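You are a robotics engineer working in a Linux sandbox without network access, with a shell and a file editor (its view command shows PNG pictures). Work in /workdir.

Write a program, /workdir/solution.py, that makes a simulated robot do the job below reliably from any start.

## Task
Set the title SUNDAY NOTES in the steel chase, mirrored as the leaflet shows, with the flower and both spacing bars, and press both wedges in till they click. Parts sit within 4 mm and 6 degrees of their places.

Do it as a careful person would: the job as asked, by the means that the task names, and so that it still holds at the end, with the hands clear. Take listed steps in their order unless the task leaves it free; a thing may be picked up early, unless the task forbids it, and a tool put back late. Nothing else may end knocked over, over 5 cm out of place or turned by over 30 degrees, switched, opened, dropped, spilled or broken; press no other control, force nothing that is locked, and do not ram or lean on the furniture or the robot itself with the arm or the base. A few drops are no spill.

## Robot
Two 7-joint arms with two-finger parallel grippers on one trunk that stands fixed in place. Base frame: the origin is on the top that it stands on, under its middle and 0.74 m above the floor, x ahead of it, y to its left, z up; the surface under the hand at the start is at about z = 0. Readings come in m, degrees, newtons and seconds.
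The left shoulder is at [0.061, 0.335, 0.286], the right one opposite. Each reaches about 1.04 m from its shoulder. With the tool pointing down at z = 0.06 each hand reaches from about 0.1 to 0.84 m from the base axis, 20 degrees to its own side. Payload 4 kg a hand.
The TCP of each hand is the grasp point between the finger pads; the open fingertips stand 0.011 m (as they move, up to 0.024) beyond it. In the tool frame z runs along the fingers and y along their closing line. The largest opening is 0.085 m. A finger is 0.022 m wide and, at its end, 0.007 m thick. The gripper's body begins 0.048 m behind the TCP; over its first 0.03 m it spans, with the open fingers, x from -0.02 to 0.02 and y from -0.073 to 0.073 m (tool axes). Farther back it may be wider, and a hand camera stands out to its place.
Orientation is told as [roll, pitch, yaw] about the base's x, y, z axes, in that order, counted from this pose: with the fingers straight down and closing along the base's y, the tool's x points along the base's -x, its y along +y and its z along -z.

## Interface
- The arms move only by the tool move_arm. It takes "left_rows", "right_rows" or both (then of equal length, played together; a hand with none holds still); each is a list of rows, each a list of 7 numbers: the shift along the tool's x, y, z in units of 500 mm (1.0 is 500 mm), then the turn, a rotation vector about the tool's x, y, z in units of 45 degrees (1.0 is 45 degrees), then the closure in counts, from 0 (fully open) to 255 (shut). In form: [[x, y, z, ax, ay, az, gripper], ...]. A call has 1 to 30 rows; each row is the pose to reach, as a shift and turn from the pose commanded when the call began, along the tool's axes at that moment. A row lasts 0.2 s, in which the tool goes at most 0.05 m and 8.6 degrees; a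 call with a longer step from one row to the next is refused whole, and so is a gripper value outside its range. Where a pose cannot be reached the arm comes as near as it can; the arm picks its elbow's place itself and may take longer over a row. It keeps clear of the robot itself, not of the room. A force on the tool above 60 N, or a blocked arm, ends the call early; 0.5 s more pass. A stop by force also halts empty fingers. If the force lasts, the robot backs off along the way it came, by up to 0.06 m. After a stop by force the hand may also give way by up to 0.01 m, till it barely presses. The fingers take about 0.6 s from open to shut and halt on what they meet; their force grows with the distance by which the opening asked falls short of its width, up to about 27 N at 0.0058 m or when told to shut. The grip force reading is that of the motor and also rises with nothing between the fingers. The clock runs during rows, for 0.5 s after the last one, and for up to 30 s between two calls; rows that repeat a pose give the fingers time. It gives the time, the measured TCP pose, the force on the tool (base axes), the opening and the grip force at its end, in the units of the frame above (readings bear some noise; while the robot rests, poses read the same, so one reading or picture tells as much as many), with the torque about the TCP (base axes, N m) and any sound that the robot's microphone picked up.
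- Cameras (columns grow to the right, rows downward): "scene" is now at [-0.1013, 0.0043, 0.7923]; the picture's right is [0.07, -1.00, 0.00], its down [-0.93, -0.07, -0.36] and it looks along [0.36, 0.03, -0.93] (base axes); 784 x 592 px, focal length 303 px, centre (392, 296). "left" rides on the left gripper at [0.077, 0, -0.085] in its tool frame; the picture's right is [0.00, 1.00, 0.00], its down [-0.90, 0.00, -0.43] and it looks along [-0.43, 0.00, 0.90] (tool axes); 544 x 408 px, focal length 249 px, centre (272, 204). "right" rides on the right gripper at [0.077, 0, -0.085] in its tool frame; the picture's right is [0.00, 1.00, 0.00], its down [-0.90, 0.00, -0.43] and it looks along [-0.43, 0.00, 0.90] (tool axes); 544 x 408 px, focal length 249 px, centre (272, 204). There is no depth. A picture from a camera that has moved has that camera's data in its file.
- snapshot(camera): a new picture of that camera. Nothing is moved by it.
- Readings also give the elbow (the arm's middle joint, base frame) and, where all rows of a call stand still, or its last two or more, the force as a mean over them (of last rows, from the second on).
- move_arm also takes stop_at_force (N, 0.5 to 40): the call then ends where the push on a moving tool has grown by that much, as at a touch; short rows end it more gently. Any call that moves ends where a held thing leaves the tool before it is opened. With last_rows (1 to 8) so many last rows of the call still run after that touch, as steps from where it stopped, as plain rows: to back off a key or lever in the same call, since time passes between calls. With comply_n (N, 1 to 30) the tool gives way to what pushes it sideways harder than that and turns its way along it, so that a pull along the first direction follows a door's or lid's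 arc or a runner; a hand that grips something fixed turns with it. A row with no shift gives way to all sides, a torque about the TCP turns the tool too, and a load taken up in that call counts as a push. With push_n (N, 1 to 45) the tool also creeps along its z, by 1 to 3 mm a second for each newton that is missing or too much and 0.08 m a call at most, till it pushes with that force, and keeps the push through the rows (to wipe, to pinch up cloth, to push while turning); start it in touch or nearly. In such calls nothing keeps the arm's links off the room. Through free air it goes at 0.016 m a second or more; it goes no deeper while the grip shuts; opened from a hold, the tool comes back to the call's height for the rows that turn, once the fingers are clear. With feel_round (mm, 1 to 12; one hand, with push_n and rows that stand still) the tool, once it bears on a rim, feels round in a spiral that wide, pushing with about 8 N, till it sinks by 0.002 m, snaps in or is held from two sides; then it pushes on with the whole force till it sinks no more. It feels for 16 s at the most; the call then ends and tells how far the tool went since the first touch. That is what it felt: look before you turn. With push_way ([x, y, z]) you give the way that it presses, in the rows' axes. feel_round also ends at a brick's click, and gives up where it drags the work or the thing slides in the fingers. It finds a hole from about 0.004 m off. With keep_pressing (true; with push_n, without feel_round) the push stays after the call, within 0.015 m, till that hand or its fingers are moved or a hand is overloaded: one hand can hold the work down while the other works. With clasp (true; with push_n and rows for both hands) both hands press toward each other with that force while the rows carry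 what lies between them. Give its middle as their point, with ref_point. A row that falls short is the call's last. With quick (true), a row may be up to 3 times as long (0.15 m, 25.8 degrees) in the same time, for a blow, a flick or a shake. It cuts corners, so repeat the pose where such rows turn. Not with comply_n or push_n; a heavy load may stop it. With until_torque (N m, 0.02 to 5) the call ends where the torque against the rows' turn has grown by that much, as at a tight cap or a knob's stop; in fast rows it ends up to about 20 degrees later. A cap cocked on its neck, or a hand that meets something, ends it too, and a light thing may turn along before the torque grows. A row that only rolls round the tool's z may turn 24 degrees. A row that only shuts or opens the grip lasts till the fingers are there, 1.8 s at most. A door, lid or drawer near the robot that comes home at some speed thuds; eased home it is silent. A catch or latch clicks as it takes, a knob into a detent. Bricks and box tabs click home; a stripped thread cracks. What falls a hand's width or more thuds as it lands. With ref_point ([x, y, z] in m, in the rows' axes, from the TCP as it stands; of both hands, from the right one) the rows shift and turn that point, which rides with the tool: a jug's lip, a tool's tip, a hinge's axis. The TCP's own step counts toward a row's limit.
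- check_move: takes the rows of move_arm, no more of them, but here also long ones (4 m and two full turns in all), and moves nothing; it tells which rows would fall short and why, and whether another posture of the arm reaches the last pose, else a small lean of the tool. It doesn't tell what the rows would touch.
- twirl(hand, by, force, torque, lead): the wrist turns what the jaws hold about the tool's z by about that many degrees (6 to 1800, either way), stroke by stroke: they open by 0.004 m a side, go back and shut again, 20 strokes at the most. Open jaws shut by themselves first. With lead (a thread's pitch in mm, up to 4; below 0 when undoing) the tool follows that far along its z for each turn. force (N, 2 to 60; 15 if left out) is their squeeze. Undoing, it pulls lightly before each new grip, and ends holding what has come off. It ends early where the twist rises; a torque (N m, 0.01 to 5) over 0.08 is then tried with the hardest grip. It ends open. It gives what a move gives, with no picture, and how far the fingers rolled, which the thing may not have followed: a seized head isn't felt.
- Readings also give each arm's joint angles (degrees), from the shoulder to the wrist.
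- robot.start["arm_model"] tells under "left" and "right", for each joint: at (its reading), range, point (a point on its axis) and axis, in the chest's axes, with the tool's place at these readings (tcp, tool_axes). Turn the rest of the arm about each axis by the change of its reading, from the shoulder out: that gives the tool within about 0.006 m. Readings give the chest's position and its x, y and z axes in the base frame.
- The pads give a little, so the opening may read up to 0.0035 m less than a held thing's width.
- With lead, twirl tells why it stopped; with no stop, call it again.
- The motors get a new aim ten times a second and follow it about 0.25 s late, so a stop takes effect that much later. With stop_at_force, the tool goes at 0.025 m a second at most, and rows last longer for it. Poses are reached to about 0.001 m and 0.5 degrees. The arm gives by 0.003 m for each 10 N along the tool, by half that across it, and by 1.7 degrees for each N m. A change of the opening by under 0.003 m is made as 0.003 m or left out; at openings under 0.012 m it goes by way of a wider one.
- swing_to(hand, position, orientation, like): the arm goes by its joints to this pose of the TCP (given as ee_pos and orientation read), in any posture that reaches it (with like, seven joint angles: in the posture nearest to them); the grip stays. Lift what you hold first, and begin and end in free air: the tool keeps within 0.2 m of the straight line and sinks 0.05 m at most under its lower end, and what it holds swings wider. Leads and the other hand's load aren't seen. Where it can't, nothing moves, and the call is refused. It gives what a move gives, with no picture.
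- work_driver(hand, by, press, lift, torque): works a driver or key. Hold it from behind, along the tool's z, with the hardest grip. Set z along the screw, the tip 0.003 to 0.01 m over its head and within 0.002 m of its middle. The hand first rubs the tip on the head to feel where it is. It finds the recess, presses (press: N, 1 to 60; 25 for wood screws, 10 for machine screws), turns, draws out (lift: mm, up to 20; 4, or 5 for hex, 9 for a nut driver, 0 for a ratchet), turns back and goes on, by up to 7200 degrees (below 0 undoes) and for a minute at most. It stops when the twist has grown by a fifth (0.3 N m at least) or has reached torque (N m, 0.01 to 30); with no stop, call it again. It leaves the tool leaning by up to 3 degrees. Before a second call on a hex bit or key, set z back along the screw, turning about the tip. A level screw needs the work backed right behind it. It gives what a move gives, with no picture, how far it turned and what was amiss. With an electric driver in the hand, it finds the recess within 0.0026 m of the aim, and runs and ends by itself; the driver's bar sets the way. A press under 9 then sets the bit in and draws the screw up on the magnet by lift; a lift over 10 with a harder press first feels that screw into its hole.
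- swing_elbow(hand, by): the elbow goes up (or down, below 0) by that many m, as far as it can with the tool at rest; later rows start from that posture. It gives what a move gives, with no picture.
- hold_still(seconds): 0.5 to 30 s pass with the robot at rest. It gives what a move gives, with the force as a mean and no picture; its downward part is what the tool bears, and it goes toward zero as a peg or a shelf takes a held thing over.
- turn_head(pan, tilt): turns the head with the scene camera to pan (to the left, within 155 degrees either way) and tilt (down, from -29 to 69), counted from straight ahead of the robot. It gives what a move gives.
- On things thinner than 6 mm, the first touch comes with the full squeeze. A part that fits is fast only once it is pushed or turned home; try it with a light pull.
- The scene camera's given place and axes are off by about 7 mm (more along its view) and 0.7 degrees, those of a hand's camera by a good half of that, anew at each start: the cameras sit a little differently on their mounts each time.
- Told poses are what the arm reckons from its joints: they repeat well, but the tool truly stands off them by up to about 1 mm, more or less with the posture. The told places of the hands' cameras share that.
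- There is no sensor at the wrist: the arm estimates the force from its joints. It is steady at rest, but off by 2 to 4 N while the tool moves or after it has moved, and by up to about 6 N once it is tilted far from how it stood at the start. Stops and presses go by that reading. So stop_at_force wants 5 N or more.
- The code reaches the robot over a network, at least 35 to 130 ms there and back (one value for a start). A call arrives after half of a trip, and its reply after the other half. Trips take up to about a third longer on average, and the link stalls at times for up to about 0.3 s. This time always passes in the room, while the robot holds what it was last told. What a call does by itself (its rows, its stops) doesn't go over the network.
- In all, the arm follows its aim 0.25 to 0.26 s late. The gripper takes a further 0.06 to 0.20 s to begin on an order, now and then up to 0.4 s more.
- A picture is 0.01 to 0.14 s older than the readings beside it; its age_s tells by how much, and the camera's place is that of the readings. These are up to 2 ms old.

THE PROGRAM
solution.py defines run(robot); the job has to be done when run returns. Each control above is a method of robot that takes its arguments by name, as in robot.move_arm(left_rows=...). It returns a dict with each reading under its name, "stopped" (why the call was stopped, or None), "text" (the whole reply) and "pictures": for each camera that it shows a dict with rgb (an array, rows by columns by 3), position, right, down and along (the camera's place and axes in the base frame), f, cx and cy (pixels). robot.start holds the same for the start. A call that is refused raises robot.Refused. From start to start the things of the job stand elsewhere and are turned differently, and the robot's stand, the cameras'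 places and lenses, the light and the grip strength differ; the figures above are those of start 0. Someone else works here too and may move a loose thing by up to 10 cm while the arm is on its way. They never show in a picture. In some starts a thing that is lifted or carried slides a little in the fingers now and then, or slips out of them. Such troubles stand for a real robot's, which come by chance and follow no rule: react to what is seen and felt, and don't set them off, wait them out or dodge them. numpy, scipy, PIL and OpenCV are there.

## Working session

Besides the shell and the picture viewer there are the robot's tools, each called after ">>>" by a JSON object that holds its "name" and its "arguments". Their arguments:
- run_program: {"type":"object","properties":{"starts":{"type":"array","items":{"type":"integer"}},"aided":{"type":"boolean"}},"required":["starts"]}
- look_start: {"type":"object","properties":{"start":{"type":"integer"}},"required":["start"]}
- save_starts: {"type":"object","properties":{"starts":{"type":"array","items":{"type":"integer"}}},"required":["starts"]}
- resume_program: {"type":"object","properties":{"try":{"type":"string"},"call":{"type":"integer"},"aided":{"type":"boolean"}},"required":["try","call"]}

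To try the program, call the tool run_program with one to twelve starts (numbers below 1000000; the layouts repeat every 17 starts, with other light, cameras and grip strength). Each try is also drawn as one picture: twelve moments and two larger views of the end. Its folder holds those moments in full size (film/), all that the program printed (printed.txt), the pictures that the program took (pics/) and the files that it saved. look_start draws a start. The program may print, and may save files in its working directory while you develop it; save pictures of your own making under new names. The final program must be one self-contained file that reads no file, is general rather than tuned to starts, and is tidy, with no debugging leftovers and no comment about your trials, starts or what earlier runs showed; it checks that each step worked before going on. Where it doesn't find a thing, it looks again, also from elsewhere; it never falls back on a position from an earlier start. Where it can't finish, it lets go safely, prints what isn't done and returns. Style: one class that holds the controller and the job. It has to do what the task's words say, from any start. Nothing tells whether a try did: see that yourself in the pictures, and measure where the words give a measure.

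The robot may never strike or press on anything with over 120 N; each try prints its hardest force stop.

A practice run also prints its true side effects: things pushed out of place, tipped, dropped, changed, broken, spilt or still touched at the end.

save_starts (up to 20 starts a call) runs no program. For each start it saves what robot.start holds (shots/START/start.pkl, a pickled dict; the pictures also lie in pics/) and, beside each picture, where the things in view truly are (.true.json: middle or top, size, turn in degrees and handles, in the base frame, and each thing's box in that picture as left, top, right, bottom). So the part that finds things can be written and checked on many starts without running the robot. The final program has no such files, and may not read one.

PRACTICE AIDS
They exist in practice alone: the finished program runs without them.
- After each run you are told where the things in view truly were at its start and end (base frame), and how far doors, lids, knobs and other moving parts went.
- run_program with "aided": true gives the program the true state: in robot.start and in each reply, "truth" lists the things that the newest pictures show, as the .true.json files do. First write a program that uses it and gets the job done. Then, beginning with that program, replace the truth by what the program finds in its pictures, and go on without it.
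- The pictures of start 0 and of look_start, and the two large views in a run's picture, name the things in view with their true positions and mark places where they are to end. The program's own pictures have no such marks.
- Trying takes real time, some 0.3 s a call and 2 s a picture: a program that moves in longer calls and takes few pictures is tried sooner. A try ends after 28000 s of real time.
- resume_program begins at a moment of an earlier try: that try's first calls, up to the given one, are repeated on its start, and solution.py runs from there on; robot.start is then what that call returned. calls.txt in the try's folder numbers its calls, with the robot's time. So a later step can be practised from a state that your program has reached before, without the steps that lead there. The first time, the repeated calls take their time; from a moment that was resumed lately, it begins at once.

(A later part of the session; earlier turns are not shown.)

```bash
cd /workdir; cat src/a_head.py src/b_geom.py src/c_plan.py
```

```text
"""Sets SUNDAY NOTES in the chase, step by step as the leaflet shows, and locks it with both wedges.

Lengths are in metres, angles in degrees, poses are 4 x 4 matrices in the base frame. The chase's own frame lies on
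the table under its middle: x points away from the red marks, y towards the leaflet. A part that sits in its place has
the same axes as the chase.
"""
from functools import cache, partial
from itertools import chain, islice, product
from types import SimpleNamespace as Record

import cv2
import numpy as np
from numpy.linalg import inv, norm
from scipy.ndimage import map_coordinates
from scipy.spatial.transform import Rotation

HANDS = ('left', 'right')

# The robot.
UPPER_ARM, FOREARM, WRIST_LENGTH, FINGER_LINK, FULL_OPENING = 0.4208, 0.3143, 0.3095, 0.0572, 0.0853
FINGER_WIDTH = 0.022
LIMIT_MARGIN = (8, 4, 8, 6, 8, 3, 9)
FINGERS_DOWN = np.diag([-1.0, 1.0, -1.0, 1.0])
CAMERA_MOUNT = np.array([[0, -0.90279, -0.43009, 0.077], [1, 0, 0, 0], [0, -0.43009, 0.90279, -0.085], [0, 0, 0, 1]])
# Edges of one half of the open gripper that its camera sees (tool frame).
GRIPPER_EDGES = 1e-3 * np.array([
    [(10.79, 42.61, 7.94), (10.79, 48.49, 8.05)], [(-6.43, 42.5, 10), (6.73, 42.5, 10.04)],
    [(-10.03, 42.5, -19.43), (-9.97, 42.5, 6.2)], [(7.89, 55.67, -10.02), (7.98, 55.69, -22.21)],
    [(11.29, 8.19, -49.4), (11.35, 14.27, -49.43)], [(10.89, 0.62, -51.12), (10.91, 6.58, -49.53)],
    [(14.13, 26, -53.46), (13.63, 31.92, -46.5)], [(8.08, 61.25, -32.36), (8.07, 65.98, -34.09)],
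    [(12.05, 74.48, -39.44), (13.47, 72.44, -45.9)]])

# The chase, and the table that it is screwed to (chase frame).
POCKET, OUTSIDE, RIM, FLOOR = (0.0771, 0.05075), (0.0907, 0.0644), 0.016, 0.004
RED_MARKS = (((-0.0883, 0.0225), (-0.0801, 0.0467)), ((-0.0883, -0.0279), (-0.0801, -0.0037)))
TABLE = ((-0.72, -0.37), (0.73, 0.475))
LEAFLET_WIDTH, LEAFLET_LENGTH, LEAFLET_LEAN = 0.422, 0.308, 27

# Colours: mixes of the logarithms of red, green and blue, each relative to the table's colour.
TONES = {'light': (0.3, 0.5, 0.2), 'dark': (-0.3, -0.5, -0.2), 'red': (1, -1, 0), 'wood': (1, 0, -1),
         'blue': (-1, 0, 1), 'navy': (-1.15, -0.25, 0.9), 'paper': (-1.5, 0.5, 2)}

# The parts; '*' is the flower.
ROWS = ('SUNDAY', 'NOTES*')
NAMES = {'*': 'flower', 'bar': 'spacing bar'}
REVERSIBLE = ('S', 'O', '*', 'bar', 'wedge', 'block')
WIDTHS = {'S': 19, 'U': 23, 'N': 25, 'D': 22, 'A': 23, 'Y': 23, 'O': 23, 'T': 22, 'E': 20, '*': 26}
HALF_SIZES = {kind: 0.0005 * np.array(size) for kind, size in
              [*((kind, (width, 32, 23)) for kind, width in WIDTHS.items()),
               ('block', (22.5, 32, 23)), ('bar', (153, 18, 14)), ('wedge', (18, 30, 34)), ('chase', (220, 170, 16))]}
RELIEF, CHAMFER = 0.0022, (0.003, 0.003, 0.008)

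# The turns from standing face up to the ways in which a part whose sign does not show may rest.
RESTING_SIDES = {'block': (('y', 90), ('x', 90), ('x', 180)), 'bar': (('x', 0), ('x', 90)),
                 'wedge': (('y', 90), ('x', 90), ('x', 0), ('x', 180))}

# Parts are sought on a chart of the table; they are told apart from so many pixels a metre on.
CHART_CELL, CHART_HEIGHT, LEAST_SCALE, CLOSE_LOOK, ALL_ROUND = 0.002, 0.018, 700, 1050, 10000
LEAST_AREA, FLOWER_AREA = {'block': 2.5e-4, 'wedge': 4e-4, 'bar': 5e-4}, 5.2e-4

# Handling.
BOARD, LOWEST_TIPS, BAR_GRIP = 0.005, 0.0062, 0.007
CARRY_HEIGHT, TIPPING = 0.046, 48
VIAS = ((0, 0, 0), (0, -0.13, 0), (-0.16, -0.04, 0), (0.18, -0.04, 0), (0.11, -0.12, 0), (-0.14, 0.05, 0))
MOST_STEPS, MOST_MISHAPS = 150, 20
PARKED = np.array([0, 5, 0, 62, 0, 110, 0])


# ---------------------------------------------------------------- geometry

def frame(rot=np.eye(3), at=(0.0, 0.0, 0.0)):
    """Poses as 4 x 4 matrices; both arguments may be stacks."""
    pose = np.zeros(np.broadcast_shapes(np.shape(rot)[:-2], np.shape(at)[:-1]) + (4, 4))
    pose[..., :3, :3], pose[..., :3, 3], pose[..., 3, 3] = rot, at, 1.0
    return pose


def shift(x=0.0, y=0.0, z=0.0):
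    return frame(at=(x, y, z))


def nudge(step):
    """The pose given by a shift and a rotation vector."""
    rot = Rotation.from_rotvec(step[..., 3:].reshape(-1, 3)).as_matrix()
    return frame(rot.reshape(step.shape[:-1] + (3, 3)), step[..., :3])


def turn(axis, degrees):
    return nudge(np.multiply.outer(np.radians(degrees), np.eye(6)[3 + 'xyz'.index(axis)]))


def offset(start, end):
    """Shift and rotation vector from one pose to another, in the axes of the first."""
    step = inv(start) @ end
    vector = Rotation.from_matrix(step[..., :3, :3].reshape(-1, 3, 3)).as_rotvec()
    return np.concatenate([step[..., :3, 3], vector.reshape(step.shape[:-2] + (3,))], -1)


def apart(first, second):
    """Distance (m) and angle (degrees) between two poses."""
    step = offset(first, second)
    return norm(step[..., :3], axis=-1), np.degrees(norm(step[..., 3:], axis=-1))


def near(first, second, distance, angle):
    return bool(np.all(np.less(apart(first, second), (distance, angle))))


def yaw_of(pose):
    return np.degrees(np.arctan2(pose[1, 0], pose[0, 0]))


def mapped(pose, points):
    """Points given in a pose's frame, in the frame around it."""
    return np.asarray(points) @ np.swapaxes(pose[..., :3, :3], -1, -2) + pose[..., None, :3, 3]


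def unit(vectors):
    return vectors / np.maximum(norm(vectors, axis=-1, keepdims=True), 1e-12)


def grid(*axes):
    """All combinations of the values along some axes, as rows."""
    return np.stack(np.meshgrid(*axes, indexing='ij'), -1).reshape(-1, len(axes))


def between(start, end, count):
    """`count` even steps from one pose to another (stacks of poses give stacks of steps)."""
    shares = np.arange(1, count + 1)[:, None] / count
    return start[..., None, :, :] @ nudge(offset(start, end)[..., None, :] * shares)


def rod(start, end, radius):
    """A rod as a rounded box: (pose, half sizes, rounding)."""
    start, end = np.asarray(start), np.asarray(end)
    rot = Rotation.align_vectors([end - start], [(0, 0, 1)])[0].as_matrix()
    return frame(rot, (start + end) / 2), (0.0, 0.0, norm(end - start) / 2), radius


def gap(centres, radii, boxes):
    """Least distance between each set of spheres and a list of rounded boxes."""
    least = np.full(centres.shape[:-1], np.inf)
    for pose, half, rounding in boxes:
        beyond = np.abs((centres - pose[:3, 3]) @ pose[:3, :3]) - half
        distance = norm(np.maximum(beyond, 0), axis=-1) + np.minimum(beyond.max(-1), 0)
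        least = np.minimum(least, distance - rounding)
    return (least - radii).min(-1)


# ---------------------------------------------------------------- arm and gripper

def arm_model(start, hand):
    """An arm's joints in the base frame, from what the robot tells of them."""
    told = start['arm_model'][hand]
    chest = frame(Rotation.from_matrix(np.transpose(start['chest axes'])).as_matrix(), start['chest position'])
    axes = unit(np.array(told['axis'])) @ chest[:3, :3].T
    tool = frame(Rotation.from_matrix(np.transpose(told['tool_axes'])).as_matrix(), told['tcp'])
    limits = np.array(told['range']) + np.outer(LIMIT_MARGIN, (1, -1))
    return Record(at=np.array(told['at']), points=mapped(chest, told['point']), axes=axes, tool=chest @ tool,
                  cross=np.cross(np.eye(3), axes[:, None]), limits=limits, side=1 if hand == 'right' else -1)


def forward(arm, joints):
    """Tool poses and the joints' points and axes for (stacks of) joint angles."""
    angle = np.radians(joints - arm.at)[..., None, None]
    spin = np.eye(3) + np.sin(angle) * arm.cross + (1 - np.cos(angle)) * (arm.cross @ arm.cross)
    links = frame(spin, arm.points - (spin @ arm.points[..., None])[..., 0])
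    for joint in range(1, 7):
        links[..., joint, :, :] = links[..., joint - 1, :, :] @ links[..., joint, :, :]
    points = (links[..., :3, :3] @ arm.points[..., None])[..., 0] + links[..., :3, 3]
    return links[..., 6, :, :] @ arm.tool, points, (links[..., :3, :3] @ arm.axes[..., None])[..., 0]


def track(arm, joints, paths):
    """Joint angles along tool paths, moving the joints least as the robot does, and which paths succeed."""
    joints = np.broadcast_to(joints, (len(paths), 7))
    low, high = np.minimum(arm.limits[:, 0], joints - 1), np.maximum(arm.limits[:, 1], joints + 1)
    course, fine = [], np.ones(len(paths), bool)
    for goal in np.swapaxes(paths, 0, 1):
        for _ in range(3):
            tool, points, axes = forward(arm, joints)
            swing = np.cross(tool[:, :3, :3], goal[:, :3, :3], axis=1).sum(2) / 2
            error = np.concatenate([goal[:, :3, 3] - tool[:, :3, 3], swing], 1)
            jacobian = np.concatenate([np.cross(axes, tool[:, None, :3, 3] - points), axes], 2)
            damped = np.swapaxes(jacobian, 1, 2) @ jacobian + 1e-5 * np.eye(6)
            step = np.degrees(jacobian @ np.linalg.solve(damped, error[..., None]))[..., 0]
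            joints = joints + step / np.maximum(1, np.abs(step).max(1, keepdims=True) / 20)
        fine &= (norm(error, axis=1) < 0.003) & ((joints > low) & (joints < high)).all(1)
        course.append(joints)
    return np.stack(course, 1), fine


def zyz(rot):
    """Both sets of z-y-z Euler angles (degrees) of a stack of rotations, along a new last but one axis."""
    angles = np.degrees(np.stack([np.arctan2(rot[..., 1, 2], rot[..., 0, 2]),
                                  np.arccos(np.clip(rot[..., 2, 2], -1, 1)),
                                  np.arctan2(rot[..., 2, 1], -rot[..., 2, 0])], -1))
    return np.stack([angles, (angles * (1, -1, 1) + (360, 180, 360)) % 360 - 180], -2)


def postures(arm, goal):
    """Approximate joint angles for a tool pose, for several places of the elbow."""
    shoulder = arm.points[1]
    span = goal[:3, 3] - WRIST_LENGTH * goal[:3, 2] - shoulder
    length = norm(span)
    if not abs(UPPER_ARM - FOREARM) < length < UPPER_ARM + FOREARM:
        return np.zeros((0, 7))
    along = span / length
    sideways = unit(np.cross(along, (0, 0, 1)))
    ahead = (UPPER_ARM ** 2 - FOREARM ** 2 + length ** 2) / (2 * length)
    swivel = np.radians(np.arange(-60, 61, 15))[:, None]
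    outward = np.cos(swivel) * np.cross(sideways, along) + np.sin(swivel) * sideways
    elbow = ahead * along + np.sqrt(UPPER_ARM ** 2 - ahead ** 2) * outward
    upper, lower = unit(elbow), unit(span - elbow)
    hinge = unit(np.cross(upper, lower))
    first = zyz(np.stack([np.cross(hinge, upper), hinge, upper], -1))
    last = zyz(np.stack([np.cross(hinge, lower), hinge, lower], -2) @ goal[:3, :3] * (-1, -1, 1))
    bend = np.degrees(np.arccos(upper[0] @ lower[0]))
    joints = np.array([[*a, bend, *b] for i in range(len(swivel)) for a in first[i] for b in last[i]])
    joints[:, ::2] *= arm.side * np.array([1, -1, -1, -1])
    inside = ((joints > arm.limits[:, 0] + 2) & (joints < arm.limits[:, 1] - 2)).all(1)
    return joints[inside & (np.abs(joints[:, 2]) < 120)]


def arm_spheres(arm, joints):
    """Centres and radii of spheres that cover the outer upper arm and the forearm."""
    points = forward(arm, joints)[1][..., (1, 3, 5), :]
    weights = [(1 - t, t, 0) for t in (0.5, 0.67, 0.83)] + [(0, 1 - t, t) for t in np.linspace(0, 1, 6)]
    return np.array(weights) @ points, np.array([0.052] * 3 + [0.062] + [0.052] * 5)


def tip_reach(opening):
    """How far the fingertips stand beyond the TCP; they travel on an arc."""
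    return 0.0241 - FINGER_LINK + np.sqrt(FINGER_LINK ** 2 - ((opening - 0.012) / 2) ** 2)


def shape_of(opening, load=None):
    """Spheres (tool frame) that cover fingers, gripper, camera and wrist, and points on what the hand holds."""
    opening = load.width if load else max(opening, 0.012)
    tip, pad = tip_reach(opening), opening / 2
    half = [(x, pad + y, tip, 0) for x in (-0.011, 0, 0.011) for y in (0, 0.007)]
    half += [(x, pad + 0.0065, tip - z, 0.0065) for x in (-0.0055, 0.0055) for z in (0.012, 0.024, 0.036)]
    half += [(0, pad + 0.018, tip - 0.052, 0.017), (0, 0.053, -0.058, 0.021), (0, 0.02, -0.066, 0.022),
             (-0.038, 0.014, -0.09, 0.018), (-0.038, 0.014, -0.115, 0.018), (0.058, 0.025, -0.155, 0.026),
             (0.08, 0.008, -0.097, 0.024)]
    spheres = half + [(x, -y, z, r) for x, y, z, r in half] + [(0.045, 0, -0.105, 0.022)]
    spheres += [(0, 0, -z, 0.043) for z in (0.1, 0.14, 0.18, 0.22)] + [(0, 0, -0.265, 0.05)]
    spheres += [(*point, 0) for point in corners_of(load.kind, load.pose)] if load else []
    return Record(centres=np.array(spheres)[:, :3], radii=np.array(spheres)[:, 3], loaded=bool(load))


def raised(tools, shape, height=CARRY_HEIGHT):
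    """Tool poses, lifted if need be till hand and load are above a height."""
    lowest = (mapped(tools, shape.centres)[..., 2] - shape.radii).min(-1)
    return frame(at=np.multiply.outer(np.maximum(0, height - lowest), (0, 0, 1))) @ tools


def gripper_boxes(tool, opening):
    """What of the gripper may hide things from its camera."""
    tip, pad = tip_reach(max(opening, 0.012)), opening / 2
    boxes = [((0, 0, -0.065), (0.02, 0.075, 0.018))]
    for side in (-1, 1):
        boxes += [((0, side * (pad + 0.0075), tip - 0.019), (0.012, 0.0075, 0.02)),
                  ((0, side * (pad / 2 + 0.034), (tip - 0.085) / 2), (0.02, 0.036 - pad / 3, (tip + 0.013) / 2))]
    return [(tool @ shift(*middle), half, 0) for middle, half in boxes]


def other(hand):
    return HANDS[hand == 'left']


def effort(first, second):
    """How long the way between postures is, with 1 for a quarter turn of the shoulder."""
    return norm((first - second) * (1, 1, 1, 1, 1, 1, 0.5), axis=-1) / 90


def strain(arm, joints):
    """How awkward postures are: near the joints' ends, or with the arm twisted."""
    room = np.minimum(joints - arm.limits[:, 0], arm.limits[:, 1] - joints).min(-1)
    return np.maximum(0, 1 - room / 20) + (joints[..., 2] / 90) ** 2 + (joints[..., 4] / 120) ** 2


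# ---------------------------------------------------------------- places and grasps

def slots():
    """Kind and pose (chase frame) of every part, in the leaflet's order."""
    places, wedges = [], []
    for letters, y in zip(ROWS, (POCKET[1] - 0.016, POCKET[1] - 0.066)):
        x = POCKET[0]
        for kind in letters:
            places.append((kind, shift(x - HALF_SIZES[kind][0], y, FLOOR + HALF_SIZES[kind][2])))
            x -= 2 * HALF_SIZES[kind][0]
        places.append(('bar', shift(0, y - 0.025, FLOOR + HALF_SIZES['bar'][2])))
        wedges.append(('wedge', shift((x - POCKET[0]) / 2, y, FLOOR + HALF_SIZES['wedge'][2])))
    return places + wedges


SLOTS = slots()
HOVER = shift(z=-0.045)
STANDOFFS = [shift(x, y, -0.085) for x, y in ((-0.015, 0.04), (-0.015, -0.04), (0.02, 0.04), (0.02, -0.04), (0, 0))]
QUARTER_TURNS = frame(np.round(Rotation.create_group('O').as_matrix()))


def corners_of(kind, pose):
    """The corners of seven cross-sections of a part."""
    return mapped(pose, grid(np.linspace(-1, 1, 7), (-1, 1), (-1, 1)) * HALF_SIZES[kind])


def grounded(kind, pose, table=0.0):
    """The pose, lifted if it would put a corner of the part into the table."""
    return shift(z=max(0, table - corners_of(kind, pose)[:, 2].min())) @ pose


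def distance_to(part, new):
    """How far the middle of a new part lies outside a known one."""
    return gap(new.pose[None, :3, 3], 0, [(part.pose, HALF_SIZES[part.kind], 0)])


def loose(kind, pose):
    """A part that is thought to lie at a pose, but has not been seen well there."""
    return Record(kind=kind, pose=pose, sure=False, quality=0, looks=0, fails=0)


def boxes_of(parts):
    return [(part.pose, HALF_SIZES[part.kind], 0) for part in parts]


def twins(kind, pose):
    """The poses in which a part looks the same."""
    return [pose, pose @ turn('z', 180)] if kind in REVERSIBLE else [pose]


def face_up(part):
    return part.pose[2, 2] > 0.7


def upright_frames(pose):
    """The four frames in a part that are square to it and whose z axis points up."""
    return QUARTER_TURNS[np.argsort(-(pose @ QUARTER_TURNS)[:, 2, 2])[:4]]


def grasps_on(kind, box, leans, low, limit=0.011, cost=0.0):
    """Grasps that close along the y axis of a frame in a part, with the fingers leaning to point along its x axis.

    The fingers' lowest corner is `low` above the part's bottom, and their tips no farther than `limit` along x.
    """
    half = np.abs(box[:3, :3].T) @ HALF_SIZES[kind]
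    for lean in leans:
        dip = FINGER_WIDTH / 2 * np.sin(np.radians(lean))
        tips = box @ shift(min(dip, limit), 0, low - half[2] + abs(dip)) @ turn('y', -lean)
        for spin in (0, 180):
            pose = tips @ turn('z', spin) @ FINGERS_DOWN @ shift(z=-tip_reach(2 * half[1]))
            yield Record(pose=pose, width=2 * half[1], box=box, cost=cost + abs(lean) / 40)


def setting_grasps(kind, slot):
    """Grasps with which the fingers stay clear of the rim and of the neighbours when a part goes into its slot."""
    grasps = []
    for lean in (0, 10, -10, 20, -20):
        if kind == 'bar':
            grasps += grasps_on(kind, np.eye(4), [lean], BAR_GRIP, 0.00022 * min(lean, 5) - 0.0735, abs(lean) / 40)
        else:
            low = 0.019 if kind == 'wedge' else 0.013 if slot[1, 3] > 0 else 0.0148
            grasps += grasps_on(kind, np.eye(4), [lean], low, HALF_SIZES[kind][0] - FINGER_WIDTH / 2 - 0.001)
    return grasps


def moving_grasps(kind, pose):
    """Grasps for taking a part from where it lies to somewhere better, askew ones included."""
    grasps = []
    for box in upright_frames(pose):
        half = np.abs(box[:3, :3].T) @ HALF_SIZES[kind]
        if half[1] < 0.03:
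            deep, shallow = max(LOWEST_TIPS, 2 * half[2] - 0.016), 2 * half[2] - 0.007
            grasps += grasps_on(kind, box, (0, 15, 30, 45, 60), deep)
            grasps += grasps_on(kind, box, (0, 15), shallow, cost=0.6)
            grasps += grasps_on(kind, box, (0, 20, -20), shallow, -0.07 if kind == 'bar' else -0.004, 1.5)
            for skew in (12, -12, 24, -24):
                for grasp in grasps_on(kind, box, (45, 60), deep, cost=1 + abs(skew) / 12):
                    grasp.pose = box @ turn('z', skew) @ inv(box) @ grasp.pose
                    grasps.append(grasp)
    return grasps


def rolling_grasps(kind, pose):
    """Grasps with which a part can be rolled by a quarter turn, towards standing face up."""
    grasps = []
    for box in upright_frames(pose):
        half = np.abs(box[:3, :3].T) @ HALF_SIZES[kind]
        if half[1] < 0.03 and (box[2, 0] < -0.5 or (box[2, 2] < -0.5 and abs(box[1, 1]) > 0.5)):
            for lean in (35, 55):
                limit = half[0] - LOWEST_TIPS - FINGER_WIDTH / 2 * np.cos(np.radians(lean))
                grasps += grasps_on(kind, box, [lean], LOWEST_TIPS, limit)
    return grasps


def tipping_grasps(pose):
    """Grasps on a bar that lies on its side, each with the tool's pose that leans it over one of its lower edges."""
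    for box in upright_frames(pose):
        for grasp in grasps_on('bar', box, [0], 0.0125) if abs(box[0, 0]) > 0.5 else ():
            edge = box @ shift(0, *HALF_SIZES['bar'][:0:-1] * (1, -1))
            grasp.tipped = edge @ turn('x', -TIPPING) @ inv(edge) @ grasp.pose
            yield grasp


def dragging_grasps(kind, pose):
    """Places for the shut fingers on top of a part."""
    for box, y in product(upright_frames(pose), (0, 0.005, -0.005)):
        top = box @ shift(0, y, np.abs(box[:3, 2]) @ HALF_SIZES[kind])
        yield Record(pose=top @ FINGERS_DOWN @ shift(z=-tip_reach(0.012)), top=top, width=0.0, cost=100 * abs(y))


def squared(part_in_tool):
    """How a part lies in the hand once the fingers have centred it and turned it parallel to themselves."""
    across = part_in_tool[:3, np.abs(part_in_tool[1, :3]).argmax()]
    rot = Rotation.align_vectors([(0, np.sign(across[1]), 0)], [across])[0].as_matrix()
    return frame(rot @ part_in_tool[:3, :3], part_in_tool[:3, 3] * (1, 0, 1))


def slanted(x, y, left, right):
    """A bar's pose in its slot's frame, from its shift and the heights of its ends in millimetres."""
    slope = np.degrees(np.arcsin((left - right) / (2000 * HALF_SIZES['bar'][0])))
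    return shift(*0.001 * np.array([x, y, (left + right) / 2])) @ turn('y', slope)


def way_in(kind):
    """A part's way into its slot (slot frame).

    A block goes down at some distance, against the far side, and then up to its neighbour without pressing on it,
    since a row with an open side buckles.
    """
    if kind == 'bar':
        return np.array([slanted(-4, -8, 36, 36), slanted(0.8, 0, 6.5, 0)])
    if kind == 'wedge':
        return frame(at=0.001 * np.array([(-0.2, 0, 30), (-0.2, 0, 24), (-0.2, 0, 1)]))
    return frame(at=0.001 * np.array([(-5, -4, 33), (-5, -4, 20), (-5, -4, 1), (-5, 1.2, 1), (-0.5, 0.3, 0.8)]))
```

```bash
cd /workdir; cat src/d_vision.py; cat src/e_class.py
```

```text
# ---------------------------------------------------------------- pictures

PROBES = nudge(1e-5 * np.eye(6))
WEAKEST_EDGE = 0.025


def make_view(picture):
    """A picture as logarithms of its colours, with its camera's pose and lens."""
    rot = Rotation.from_matrix(np.transpose([picture['right'], picture['down'], picture['along']])).as_matrix()
    logs = np.log(cv2.GaussianBlur(picture['rgb'].astype(np.float32), (0, 0), 0.7) + 5)
    return Record(pose=frame(rot, picture['position']), f=picture['f'], logs=logs, cover=[], tones={},
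                  centre=np.array([picture['cx'], picture['cy']]) - 0.5, size=np.array(logs.shape[1::-1]))


def tone(view, name):
    if name not in view.tones:
        view.tones[name] = view.logs @ np.float32(TONES[name])
    return view.tones[name]


def project(view, points):
    local = (points - view.pose[:3, 3]) @ view.pose[:3, :3]
    return local[..., :2] / np.maximum(local[..., 2:], 1e-3) * view.f + view.centre


def ground(view, pixels, height):
    """Where the rays through some pixels come down to a given height."""
    flat = (np.asarray(pixels) - view.centre) / view.f
    rays = flat @ view.pose[:3, :2].T + view.pose[:3, 2]
    return view.pose[:3, 3] + rays * (height - view.pose[2, 3]) / np.minimum(rays[..., 2:], -1e-3)


def sample(image, pixels):
    return map_coordinates(image, [pixels[..., 1], pixels[..., 0]], order=1, mode='nearest')


def crossing(view, points, box):
    """At which shares of their way the rays to some points enter and leave a box."""
    (pose, half, rounding), eye = box, view.pose[:3, 3]
    start, ray = (eye - pose[:3, 3]) @ pose[:3, :3], (points - eye) @ pose[:3, :3] + 1e-12
    middle, width = -start / ray, np.add(half, rounding) / np.abs(ray)
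    return (middle - width).max(-1), (middle + width).min(-1)


def visible(view, points, boxes=()):
    """Which points lie in the picture, hidden neither by the robot nor by one of the boxes."""
    pixels = project(view, points)
    seen = ((pixels > 2) & (pixels < view.size - 3)).all(-1)
    for box in [*view.cover, *boxes]:
        enter, leave = crossing(view, points, box)
        hidden = seen & (enter < leave) & (enter < 0.995) & (leave > 0)
        if box[2] > 0.03:
            shares = np.linspace(enter[hidden], leave[hidden], 7, axis=-1).clip(0, 1)[..., None]
            hidden[hidden] = gap(shares * points[hidden][:, None] + (1 - shares) * view.pose[:3, 3], 0.002, [box]) < 0
        seen &= ~hidden
    return seen


def table_colour(view, points, boxes=()):
    """The commonest colour at some points of the table."""
    pixels = np.round(project(view, points[visible(view, points, boxes)])).astype(int)
    logs = view.logs[pixels[:, 1], pixels[:, 0]]
    hues = logs - logs.mean(1, keepdims=True)
    alike = norm(hues[:, None] - hues[::max(1, len(hues) // 100)], axis=2) < 0.05
    return np.median(logs[alike[:, alike.sum(0).argmax()]], 0)


def rectangle(low, high, height=0.0):
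    return np.array([(low[0], low[1], height), (high[0], low[1], height),
                     (high[0], high[1], height), (low[0], high[1], height)])


def along(segments, spacing, margin=0.1):
    """Points and directions along line segments."""
    points, ways = [], []
    for start, end in segments:
        count = max(1, int(round(norm(end - start) / spacing)))
        points.append(start + np.outer(margin + (1 - 2 * margin) * (np.arange(count) + 0.5) / count, end - start))
        ways.append(np.tile(unit(end - start), (count, 1)))
    return np.concatenate(points), np.concatenate(ways)


def around(corners, spacing):
    """Points and directions along a closed polygon."""
    return along(zip(corners, np.roll(corners, -1, 0)), spacing)


def silhouette(view, pose, corners):
    """The corners of a convex body that bound it in a view, counter-clockwise as seen."""
    pixels = project(view, mapped(pose, corners)).astype(np.float32)
    return corners[cv2.convexHull(pixels, clockwise=True, returnPoints=False)[:, 0]]


def find_edges(view, pose, name, points, ways, reach):
    """For model points, the nearby picture edges where a tone is higher on the left: pixels, normals, strengths."""
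    pixels = project(view, mapped(pose, points))
    tangents = unit(project(view, mapped(pose, points + 1e-4 * ways)) - pixels)
    normals = tangents[:, ::-1] * (1, -1)
    steps = np.arange(-reach - 1.5, reach + 1.51, 0.5)
    lines = pixels[:, None] + normals[:, None] * steps[:, None]
    strip = np.float32(lines[:, :, None] + tangents[:, None, None] * [[-1], [0], [1]]).reshape(len(lines), -1, 2)
    logs = cv2.remap(view.logs, strip, None, cv2.INTER_LINEAR, borderMode=cv2.BORDER_REPLICATE)
    logs = logs.reshape(len(lines), -1, 3, 3).mean(2)
    profile, rows = logs @ TONES[name], np.arange(len(lines))[:, None]
    slope = profile[:, 2:] - profile[:, :-2]
    rough = (slope * (1 - 0.3 * (steps[1:-1] / reach) ** 2))[:, 2:-2].argmax(1)[:, None] + 2
    colours = np.exp(logs)
    change = colours[:, 2:] - colours[:, :-2]
    steepness = (change * change[rows, rough]).sum(-1)
    best = rough - 2 + steepness[rows, np.clip(rough + np.arange(-2, 3), 1, slope.shape[1] - 2)].argmax(1)[:, None]
    before, peak, after = steepness[rows, np.clip(best + np.arange(-1, 2), 0, slope.shape[1] - 1)].T
    fine = np.clip(0.25 * (before - after) / np.minimum(before - 2 * peak + after, -1e-9), -0.5, 0.5)
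    return pixels + normals * (steps[best[:, 0] + 1] + fine)[:, None], normals, slope[rows, rough][:, 0]


def fit_edges(views, model, pose, sigma, reaches, boxes=(), prior=None, pivot=np.eye(4)):
    """Moves a model till its edges lie on those in the pictures.

    model(view, pose) lists (tone, points, directions); sigma tells how far the pose may stray from the prior, along
    and about the axes of a pivot in the model. Returns the pose and the share of the points in sight that fit.
    """
    prior = pose if prior is None else prior
    for reach in reaches:
        sets, total = [], 0
        for view in views:
            for name, points, ways in model(view, pose):
                seen = visible(view, mapped(pose, points), boxes)
                if not seen.any():
                    continue
                pixels, normals, strength = find_edges(view, pose, name, points[seen], ways[seen], reach)
                clear = strength > WEAKEST_EDGE
                sets.append((view, points[seen][clear], pixels[clear], normals[clear]))
                total += seen.sum()
        if total < 8:
            return pose, 0.0
        for _ in range(3):
            trials = np.concatenate([[pose], pose @ PROBES])
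            misses = np.concatenate([((project(view, mapped(trials, points)) - pixels) * normals).sum(-1)
                                     for view, points, pixels, normals in sets], 1)
            strays = offset(prior @ pivot, trials @ pivot) / sigma
            weights = 1 / np.sqrt(1 + (misses[0] / max(0.5, reach / 4)) ** 2) / max(1.0, reach / 3)
            errors = np.concatenate([misses * weights, strays], 1)
            pose = pose @ nudge(-1e-5 * np.linalg.lstsq((errors[1:] - errors[0]).T, errors[0], rcond=None)[0])
    return pose, (np.abs(misses[0]) < 1.0).sum() / total


def camera_mount(view):
    """A hand camera's true place on the tool, from how it sees the open gripper."""
    points, ways = along(np.concatenate([GRIPPER_EDGES[:, ::-1], GRIPPER_EDGES * (1, -1, 1)]), 0.001)
    view = Record(**{**vars(view), 'pose': CAMERA_MOUNT, 'cover': []})
    normals = unit(project(view, points + 1e-4 * ways) - project(view, points))[:, ::-1] * (3, -3)
    shifts = grid(*[np.arange(-0.0135, 0.014, 0.0015)] * 3)
    pixels = project(view, points[::2] + shifts[:, None])
    dark = cv2.GaussianBlur(tone(view, 'dark'), (0, 0), 1.3)
    contrast = np.clip(sample(dark, pixels + normals[::2]) - sample(dark, pixels - normals[::2]), -0.5, 0.7)
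    pose, share = fit_edges([view], lambda *_: [('dark', points, ways)], shift(*shifts[contrast.mean(1).argmax()]),
                            np.array([0.005] * 3 + [0.006] * 3), (5, 3, 2, 2), prior=np.eye(4))
    return inv(pose) @ CAMERA_MOUNT, share


def chase_edges(view, pose):
    """The chase as a model for fit_edges."""
    outer = np.concatenate([rectangle(np.negative(OUTSIDE), OUTSIDE, height) for height in (0, RIM)])
    return [('blue', *around(silhouette(view, pose, outer), 0.004)),
            ('dark', *around(rectangle(np.negative(POCKET), POCKET, RIM), 0.004)),
            *[('red', *around(rectangle(*mark, RIM), 0.004)) for mark in RED_MARKS]]


def find_chase(view):
    """The chase in a wide view: a dark grey rectangle on the table's colour, with red marks at one end."""
    places = grid(np.arange(-0.1, 1.0, 0.004), np.arange(-0.8, 0.8, 0.004), [0.01]).reshape(-1, 400, 3)
    blue, light = (sample(tone(view, name), project(view, places)) for name in ('blue', 'light'))
    seen = visible(view, places)
    steel = np.float32(seen & (blue > 0.12) & (light < -0.2))
    table = np.float32(seen & (np.abs(blue) < 0.12) & (light > -0.5))
    patch = grid(*[np.arange(-32, 33) * 0.004] * 2, [0]).reshape(65, 65, 3)
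    best = (0, None)
    for yaw in range(0, 180, 6):
        beyond = (np.abs(mapped(turn('z', -yaw), patch)[..., :2]) - OUTSIDE).max(-1)
        inner, outer = np.float32(beyond < 0), np.float32((beyond > 0.004) & (beyond < 0.02))
        score = cv2.filter2D(steel, -1, inner / inner.sum()) * cv2.filter2D(table, -1, outer / outer.sum())
        if score.max() > best[0]:
            best = score.max(), shift(*places.reshape(-1, 3)[score.argmax(), :2]) @ turn('z', yaw)
    if best[0] < 0.3:
        return None
    sigma = np.array([0.01, 0.01, 0.002, 0.003, 0.003, 0.1])
    guesses = best[1] @ frame(at=grid(*[np.arange(-0.018, 0.02, 0.006)] * 2, [0]))
    pose = max((fit_edges([view], chase_edges, guess, sigma, (4, 2)) for guess in guesses), key=lambda fit: fit[1])[0]
    marks = np.concatenate([around(rectangle(*mark, RIM), 0.004)[0] for mark in RED_MARKS])
    pose = max(pose, pose @ turn('z', 180),
               key=lambda twin: sample(tone(view, 'red'), project(view, mapped(twin, marks))).mean())
    pose, share = fit_edges([view], chase_edges, pose, sigma, (3, 2))
    return pose if share > 0.5 else None


def find_leaflet(view, chase):
    """The pose of the middle of the leaflet's lower edge; its y axis points behind the leaflet."""
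    lean = turn('x', 90 - LEAFLET_LEAN)
    points, ways = around(mapped(lean, rectangle((-LEAFLET_WIDTH / 2, 0), (LEAFLET_WIDTH / 2, LEAFLET_LENGTH))), 0.02)
    inward = 0.008 * np.cross(lean[:3, 2], ways)
    guesses = grid(np.arange(-0.25, 0.25, 0.008), np.arange(0.1, 0.4, 0.008), [0], np.arange(-30, 31, 3))
    poses = chase @ frame(at=guesses[:, :3]) @ turn('z', guesses[:, 3])
    inside, outside = (sample(tone(view, 'paper'), project(view, mapped(poses, points + side * inward)))
                       for side in (1, -1))
    score = np.clip(inside - outside, -0.2, 0.4).mean(1)
    return fit_edges([view], lambda *_: [('paper', points, ways)], poses[score.argmax()],
                     np.array([0.02, 0.02, 0.002, 0.01, 0.01, 0.1]), (4, 3, 2))


# ---------------------------------------------------------------- controller and job

class Typesetter:
    """The controller of both arms, and the job.

    One arm works at a time while the other is parked. `parts` lists the loose parts as last seen, and `seated` counts
    the slots that are filled. A step that goes wrong raises a RuntimeError, and the work goes on from what is seen.
    """

    def __init__(self, robot):
        self.robot, self.state = robot, robot.start
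        self.arms = {hand: arm_model(robot.start, hand) for hand in HANDS}
        self.aim = {hand: self.tool(hand) for hand in HANDS}
        self.opening = {hand: self.state[hand + '_grip_width'] for hand in HANDS}
        self.load = dict.fromkeys(HANDS)
        self.busy, self.resting = set(HANDS), {hand: self.joints(hand) for hand in HANDS}
        self.lenses, self.mounts, self.colours, self.camera_offsets = {}, {}, {}, {hand: [] for hand in HANDS}
        self.chase = self.scene_chase = self.leaflet = self.overview = None
        self.chases, self.parts, self.failed, self.astray, self.redone = {}, [], [], [], []
        self.seated = self.detours = self.mishaps = 0
        self.in_doubt = self.clicked = self.out_of_reach = False

    # ------------------------------------------------------------ controls

    def call(self, name, **arguments):
        """Runs a control and keeps its readings. Returns why it ended early, or None."""
        reply = getattr(self.robot, name)(**arguments)
        self.state = {**self.state, **reply}
        self.clicked |= any(sound in str(reply.get('heard')) for sound in ('snap', 'click'))
        self.out_of_reach = any('out of reach' in key for key in reply)
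        return reply['stopped']

    def tool(self, hand):
        rot = Rotation.from_euler('xyz', self.state[hand + '_orientation'], degrees=True).as_matrix()
        return frame(rot, self.state[hand + '_ee_pos']) @ FINGERS_DOWN

    def joints(self, hand):
        return np.array(self.state[hand + '_joint angles'])

    def rows(self, hand, poses):
        """The rows of move_arm that lead through some poses, with the present opening."""
        steps = offset(self.aim[hand], np.array(poses))
        for before, spin in zip(steps[:, 3:], steps[1:, 3:]):
            spin[:] = min(spin, spin - 2 * np.pi * unit(spin), key=lambda vector: norm(vector - before))
        steps /= [0.5] * 3 + [np.pi / 4] * 3
        closure = int(round(255 * np.clip(1 - self.opening[hand] / FULL_OPENING, 0, 1)))
        return {hand + '_rows': [[*map(float, step), closure] for step in steps]}

    def move(self, hand, corners, step=0.04, **options):
        """Moves the tool straight from pose to pose. Returns why it did not get there, or None.

        Rows count from the commanded pose, which is kept as the aim: a tool that touches something stands off it.
        """
        poses = [self.aim[hand]]
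        for corner in corners:
            distance, angle = apart(poses[-1], corner)
            poses.extend(between(poses[-1], corner, int(np.ceil(max(distance / step, angle / 7.5, 1e-3)))))
        for first in range(1, len(poses), 20):
            batch = poses[first:first + 20]
            stopped = self.call('move_arm', **self.rows(hand, batch), **options)
            reached = near(batch[-1], self.tool(hand), 0.005, 3)
            touching = 'stop_at_force' in options or norm(self.state[hand + '_force']) > 8
            if stopped or self.out_of_reach or not (reached or touching):
                self.aim[hand] = self.tool(hand)
            else:
                self.aim[hand] = batch[-1] if touching else between(batch[-1], self.tool(hand), 5)[0]
            if stopped or not reached:
                return stopped or 'the arm fell short'
        return None

    def go(self, hand, corners, **options):
        """A move that has to arrive."""
        stopped = self.move(hand, corners, **options)
        if stopped:
            raise RuntimeError(stopped)

    def set_opening(self, hand, opening):
        if abs(opening - self.opening[hand]) > 0.001:
            self.opening[hand] = opening
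            self.call('move_arm', **self.rows(hand, [self.aim[hand]] * 2))

    def swing(self, hand, stops):
        """Goes by the joints through some postures, in short pieces so that the way is known."""
        for stop in stops:
            start = self.joints(hand)
            pieces = int(np.abs(stop - start)[:6].max() // 50) + 1
            for joints in np.linspace(start, stop, pieces + 1)[1:]:
                pose = forward(self.arms[hand], joints)[0]
                angles = Rotation.from_matrix((pose @ FINGERS_DOWN)[:3, :3]).as_euler('xyz', degrees=True)
                stopped = self.call('swing_to', hand=hand, position=pose[:3, 3].tolist(),
                                    orientation=angles.tolist(), like=joints.tolist())
                self.aim[hand] = self.tool(hand)
                if stopped or np.abs(self.joints(hand) - joints).max() > 20:
                    raise RuntimeError(stopped or 'the arm took another posture')

    # ------------------------------------------------------------ free space

    def arm_boxes(self, hand, margin=0.0):
        """An arm as it stands while it is not at work."""
        tool, points, _ = forward(self.arms[hand], self.resting[hand])
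        return [rod(points[1], points[3], 0.055 + margin), rod(points[3], points[5], 0.05 + margin),
                rod(points[5], mapped(tool, [(0, 0, -0.16)])[0], 0.045 + margin),
                (tool @ shift(0.02, 0, -0.075), (0.075, 0.075, 0.095), margin)]

    def trunk_boxes(self, margin=0.0):
        columns = [rod(arm.points[1] * (1, 1, 0), arm.points[1], 0.05 + margin) for arm in self.arms.values()]
        return [*columns, (shift(z=0.02), (0.02, 0.02, 0.005), 0.028), (shift(z=0.09), (0.07, 0.02, 0.01), 0.012),
                rod((0, 0, 0.05), (-0.15, 0, 0.75), 0.02), (shift(-0.13, 0, 0.8), (0.03, 0.03, 0.03), 0.05)]

    def room_boxes(self):
        """The walls behind and left of the table, and the leaflet with its stand."""
        boxes = [(self.chase @ shift(y=TABLE[1][1] + 0.5), (3, 0.5, 3), 0.02),
                 (self.chase @ shift(x=TABLE[0][0] - 0.55), (0.5, 3, 3), 0.02)]
        if self.leaflet is not None:
            sheet = self.leaflet @ turn('x', 90 - LEAFLET_LEAN) @ shift(0, LEAFLET_LENGTH / 2, -0.002)
            boxes += [(sheet, (LEAFLET_WIDTH / 2, LEAFLET_LENGTH / 2, 0.002), 0.008),
                      (self.leaflet @ shift(0, 0.15, 0.11), (LEAFLET_WIDTH / 2, 0.04, 0.11), 0.008)]
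        return boxes

    def tall_boxes(self, hand):
        return [*self.trunk_boxes(0.011), *self.room_boxes(), *self.arm_boxes(other(hand), 0.02)]

    def part_boxes(self, skip=None):
        return boxes_of(part for part in [*self.parts, *self.seated_parts()] if part is not skip)

    def rim_boxes(self):
        middle, half = np.add(OUTSIDE, POCKET) / 2, np.subtract(OUTSIDE, POCKET) / 2
        boxes = [(shift(side * middle[0], 0, RIM / 2), (half[0], OUTSIDE[1], RIM / 2)) for side in (-1, 1)]
        boxes += [(shift(0, side * middle[1], RIM / 2), (OUTSIDE[0], half[1], RIM / 2)) for side in (-1, 1)]
        boxes += [(shift(side * (OUTSIDE[0] + 0.01), 0, 0.004), (0.01, 0.01, 0.004)) for side in (-1, 1)]
        return [(self.chase @ pose, half, 0) for pose, half in boxes]

    def shape(self, hand):
        """The hand as it is now, with what it holds."""
        return shape_of(self.opening[hand], self.load[hand])

    def hand_gap(self, hand, tools, shape, skip=None):
        """The room around a hand of some shape at some poses, not counting the part `skip`."""
        centres = mapped(tools, shape.centres)
        boxes = [*self.tall_boxes(hand), *self.rim_boxes(), *self.part_boxes(skip)]
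        return np.minimum(gap(centres, shape.radii, boxes), (centres[..., 2] - shape.radii).min(-1) - BOARD)

    def way_gap(self, hand, tools, shape, skip=None):
        """The least room for a hand along a way; a load also has to stay over the table."""
        room = self.hand_gap(hand, tools, shape, skip).min()
        if shape.loaded:
            places = (inv(self.chase) @ tools)[..., :2, 3]
            room = min(room, (places - TABLE[0]).min(), (TABLE[1] - places).min())
        return room

    def arm_gap(self, hand, joints):
        return gap(*arm_spheres(self.arms[hand], joints), self.tall_boxes(hand))

    def free_postures(self, hand, pose):
        """The postures for a tool pose in which the arm touches nothing."""
        joints = postures(self.arms[hand], pose)
        return joints[self.arm_gap(hand, joints) > 0.005] if len(joints) else joints

    # ------------------------------------------------------------ ways through the air

    def sweeps(self, hand, start, goal, shape):
        """Tool paths from pose to pose, as corners, the best first. A load stays low, and beside the work if it can."""
        first, last = raised(start, shape), raised(goal, shape)
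        quaternion = Rotation.from_matrix(last[:3, :3] @ first[:3, :3].T).as_quat(canonical=True)
        short = np.degrees(2 * np.arctan2(quaternion[2], quaternion[3]))
        middle, shoulder = (first[:3, 3] + last[:3, 3]) / 2, self.arms[hand].points[1]
        outward = unit((middle - shoulder) * (1, 1, 0) + (0.05, 0, 0))
        vias = [middle, shoulder + 0.45 * outward, *mapped(self.chase, VIAS)]
        work = [(pose, half + (0, 0, 1), 0) for pose, half, _ in boxes_of(self.seated_parts())]
        paths, costs = [], []
        for yaw, via, rise, steady in product((short, short - np.copysign(360, short)), vias, (0, 0.04, 0.15), (1, 0)):
            shares = np.linspace(0, 1, 7) if steady else np.clip(np.linspace(-0.25, 1.25, 7), 0, 1)
            turns = turn('z', yaw * shares) @ first @ nudge(np.outer(shares, offset(first, turn('z', -yaw) @ last)))
            ends, via = (first[:3, 3], last[:3, 3]), np.array([*via[:2], middle[2]])
            places = [*np.linspace(ends[0], via, 3, endpoint=False), *np.linspace(via, ends[1], 4)] if steady \
                else [ends[0], *[via] * 5, ends[1]]
            corners = raised(frame(turns[:, :3, :3], places), shape, CARRY_HEIGHT + rise)
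            paths.append([start, *corners, goal])
            lengths, legs = norm(np.subtract(ends, via), axis=1), np.linspace(ends, [via] * 2, 20)[..., None, :]
            risk = shape.loaded and 6 * rise + 0.08 * (gap(via[None], 0, [(self.chase, (*OUTSIDE, 1), 0)]) < 0.02) \
                + 4 * (gap(legs, 0, work) < 0.012).mean(0) @ lengths
            costs.append(lengths.sum() + abs(yaw) / 900 + 0.05 * (not steady) + 2 * rise + risk)
        return np.array(paths)[np.argsort(costs)]

    def routes(self, hand, joints, corners, shape, skip=None):
        """Clear tool paths from the first of some poses to the second, from where the arm can go on through the rest.

        Yields the corners of each whole path, and the posture at its end.
        """
        paths = self.sweeps(hand, *corners[:2], shape)
        paths = np.concatenate([paths, np.tile(np.reshape(corners[2:], (-1, 4, 4)), (len(paths), 1, 1, 1))], 1)
        for batch in (paths[:6], paths[6:]):
            tools = between(batch[:, :-1], batch[:, 1:], 4).reshape(len(batch), -1, 4, 4)
            courses, fine = track(self.arms[hand], joints, tools)
            for index in np.flatnonzero(fine):
                if self.arm_gap(hand, courses[index, 4:]).min() > 0 \
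                        and self.way_gap(hand, tools[index, 4:28], shape, skip) > 0.002 \
                        and self.way_gap(hand, tools[index, 28:32], shape, skip) > 0:
                    yield batch[index], courses[index, -1]

    def possible(self, hand, corners):
        """Whether the robot itself finds that it can go through some poses, the first being where it is."""
        poses = between(corners[:-1], corners[1:], min(3, 30 // (len(corners) - 1))).reshape(-1, 4, 4)
        return hand + ' hand would fall short' not in self.robot.check_move(**self.rows(hand, poses))

    def sweep_to(self, hand, goal, onward=(), suits=None):
        """Goes to a pose along a tool path. Tells if it could."""
        routes = self.routes(hand, self.joints(hand), [self.aim[hand], goal, *onward], self.shape(hand))
        for corners, joints in islice(routes, 4):
            if (suits is None or suits(joints)) and self.possible(hand, corners):
                self.go(hand, corners[1:9], step=0.03 if self.load[hand] else 0.04)
                return True
        return False

    def joint_way(self, hand, start, ends):
        """Postures that lead clear of everything from one posture to one of some others, or None."""
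        arm, shape, chance = self.arms[hand], self.shape(hand), np.random.default_rng(self.mishaps)
        arm_room = min(0, self.arm_gap(hand, start) - 0.003)
        hand_room = min(0.004, self.way_gap(hand, forward(arm, start)[0], shape) - 0.002)

        def clear(first, second):
            joints = np.linspace(first, second, int(np.abs(first - second).max() // 3) + 3)[1:]
            return self.arm_gap(hand, joints).min() > arm_room \
                and self.way_gap(hand, forward(arm, joints)[0], shape) > hand_room

        for end in ends:
            if clear(start, end):
                return [end]
        trees = [[start]], [[end] for end in ends]
        for attempt in range(200 if len(ends) else 0):
            shares = chance.dirichlet((1, 1, 1), 7).T
            via = (shares * (start, ends[attempt % len(ends)], PARKED)).sum(0) + chance.normal(0, 5 + attempt / 8, 7)
            via = np.clip(via, *arm.limits.T)
            if not clear(via, via):
                continue
            links = [next((way for way in sorted(tree, key=lambda way: effort(way[-1], via))[:3]
                           if clear(way[-1], via)), None) for tree in trees]
            if all(links):
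                return [*links[0][1:], via, *links[1][::-1]]
            for tree, link in zip(trees, links):
                if link:
                    tree.append([*link, via])
        return None

    def swing_to_any(self, hand, ends):
        """Lifts the hand and goes by the joints to one of some postures. Tells if it could."""
        for height in (0.14, CARRY_HEIGHT + 0.02, CARRY_HEIGHT):
            lift = between(self.aim[hand], raised(self.aim[hand], self.shape(hand), height), 4)
            course, fine = track(self.arms[hand], self.joints(hand), lift[None])
            if fine[0] and self.way_gap(hand, lift[1:], self.shape(hand)) > 0.004:
                break
        stops = self.joint_way(hand, course[0, -1], ends)
        if stops:
            if apart(self.aim[hand], lift[-1])[0] > 0.002:
                self.move(hand, lift[-1:])
            self.swing(hand, stops)
        return bool(stops)

    def swing_over(self, hand, goal, onward=(), suits=None):
        """Goes by the joints to above a pose, and then down to it. Tells if it could."""
        arm = self.arms[hand]
        for height in (0.12, CARRY_HEIGHT):
            top = raised(goal, self.shape(hand), height)
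            seeds = self.free_postures(hand, top)
            if not len(seeds) or self.way_gap(hand, between(goal, top, 4), self.shape(hand)) < 0:
                continue
            corners = np.array([top, top, goal, *onward])
            tools = between(corners[:-1], corners[1:], 4).reshape(-1, 4, 4)
            courses, fine = track(arm, seeds, np.tile(tools, (len(seeds), 1, 1, 1)))
            courses = courses[fine & (self.arm_gap(hand, courses).min(1) > 0)]
            order = np.argsort(effort(self.joints(hand), courses[:, 3]) + strain(arm, courses[:, 3]))
            ends = (course[3] for course in courses[order[:8]] if suits is None or suits(course[-1]))
            if self.swing_to_any(hand, list(islice(ends, 3))):
                if not self.possible(hand, corners[1:]):
                    return False
                self.go(hand, [goal])
                return True
        return False

    def travel(self, hand, goal, onward=(), suits=None):
        """Brings the tool to a pose from which it can go on through some more, into a posture that suits."""
        self.park(other(hand))
        self.busy.add(hand)
        return self.sweep_to(hand, goal, onward, suits) or self.swing_over(hand, goal, onward, suits)

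    def park(self, hand):
        """Folds an arm up high over its own shoulder."""
        if hand in self.busy:
            roll = np.clip(self.joints(hand)[6], -120, 120)
            ends = [PARKED + (inward, 0, 0, 0, 0, 0, roll) for inward in (-15, 0, 15, 30)]
            yaw = yaw_of(self.aim[hand] @ FINGERS_DOWN)
            middle = shift(0.4, self.arms[hand].points[1, 1] / 2, 0.2) @ turn('z', yaw) @ FINGERS_DOWN
            if not (self.swing_to_any(hand, ends) or self.sweep_to(hand, middle) and self.swing_to_any(hand, ends)):
                raise RuntimeError(f'the {hand} arm has no clear way up')
            self.busy.discard(hand)
            self.resting[hand] = self.joints(hand)
```

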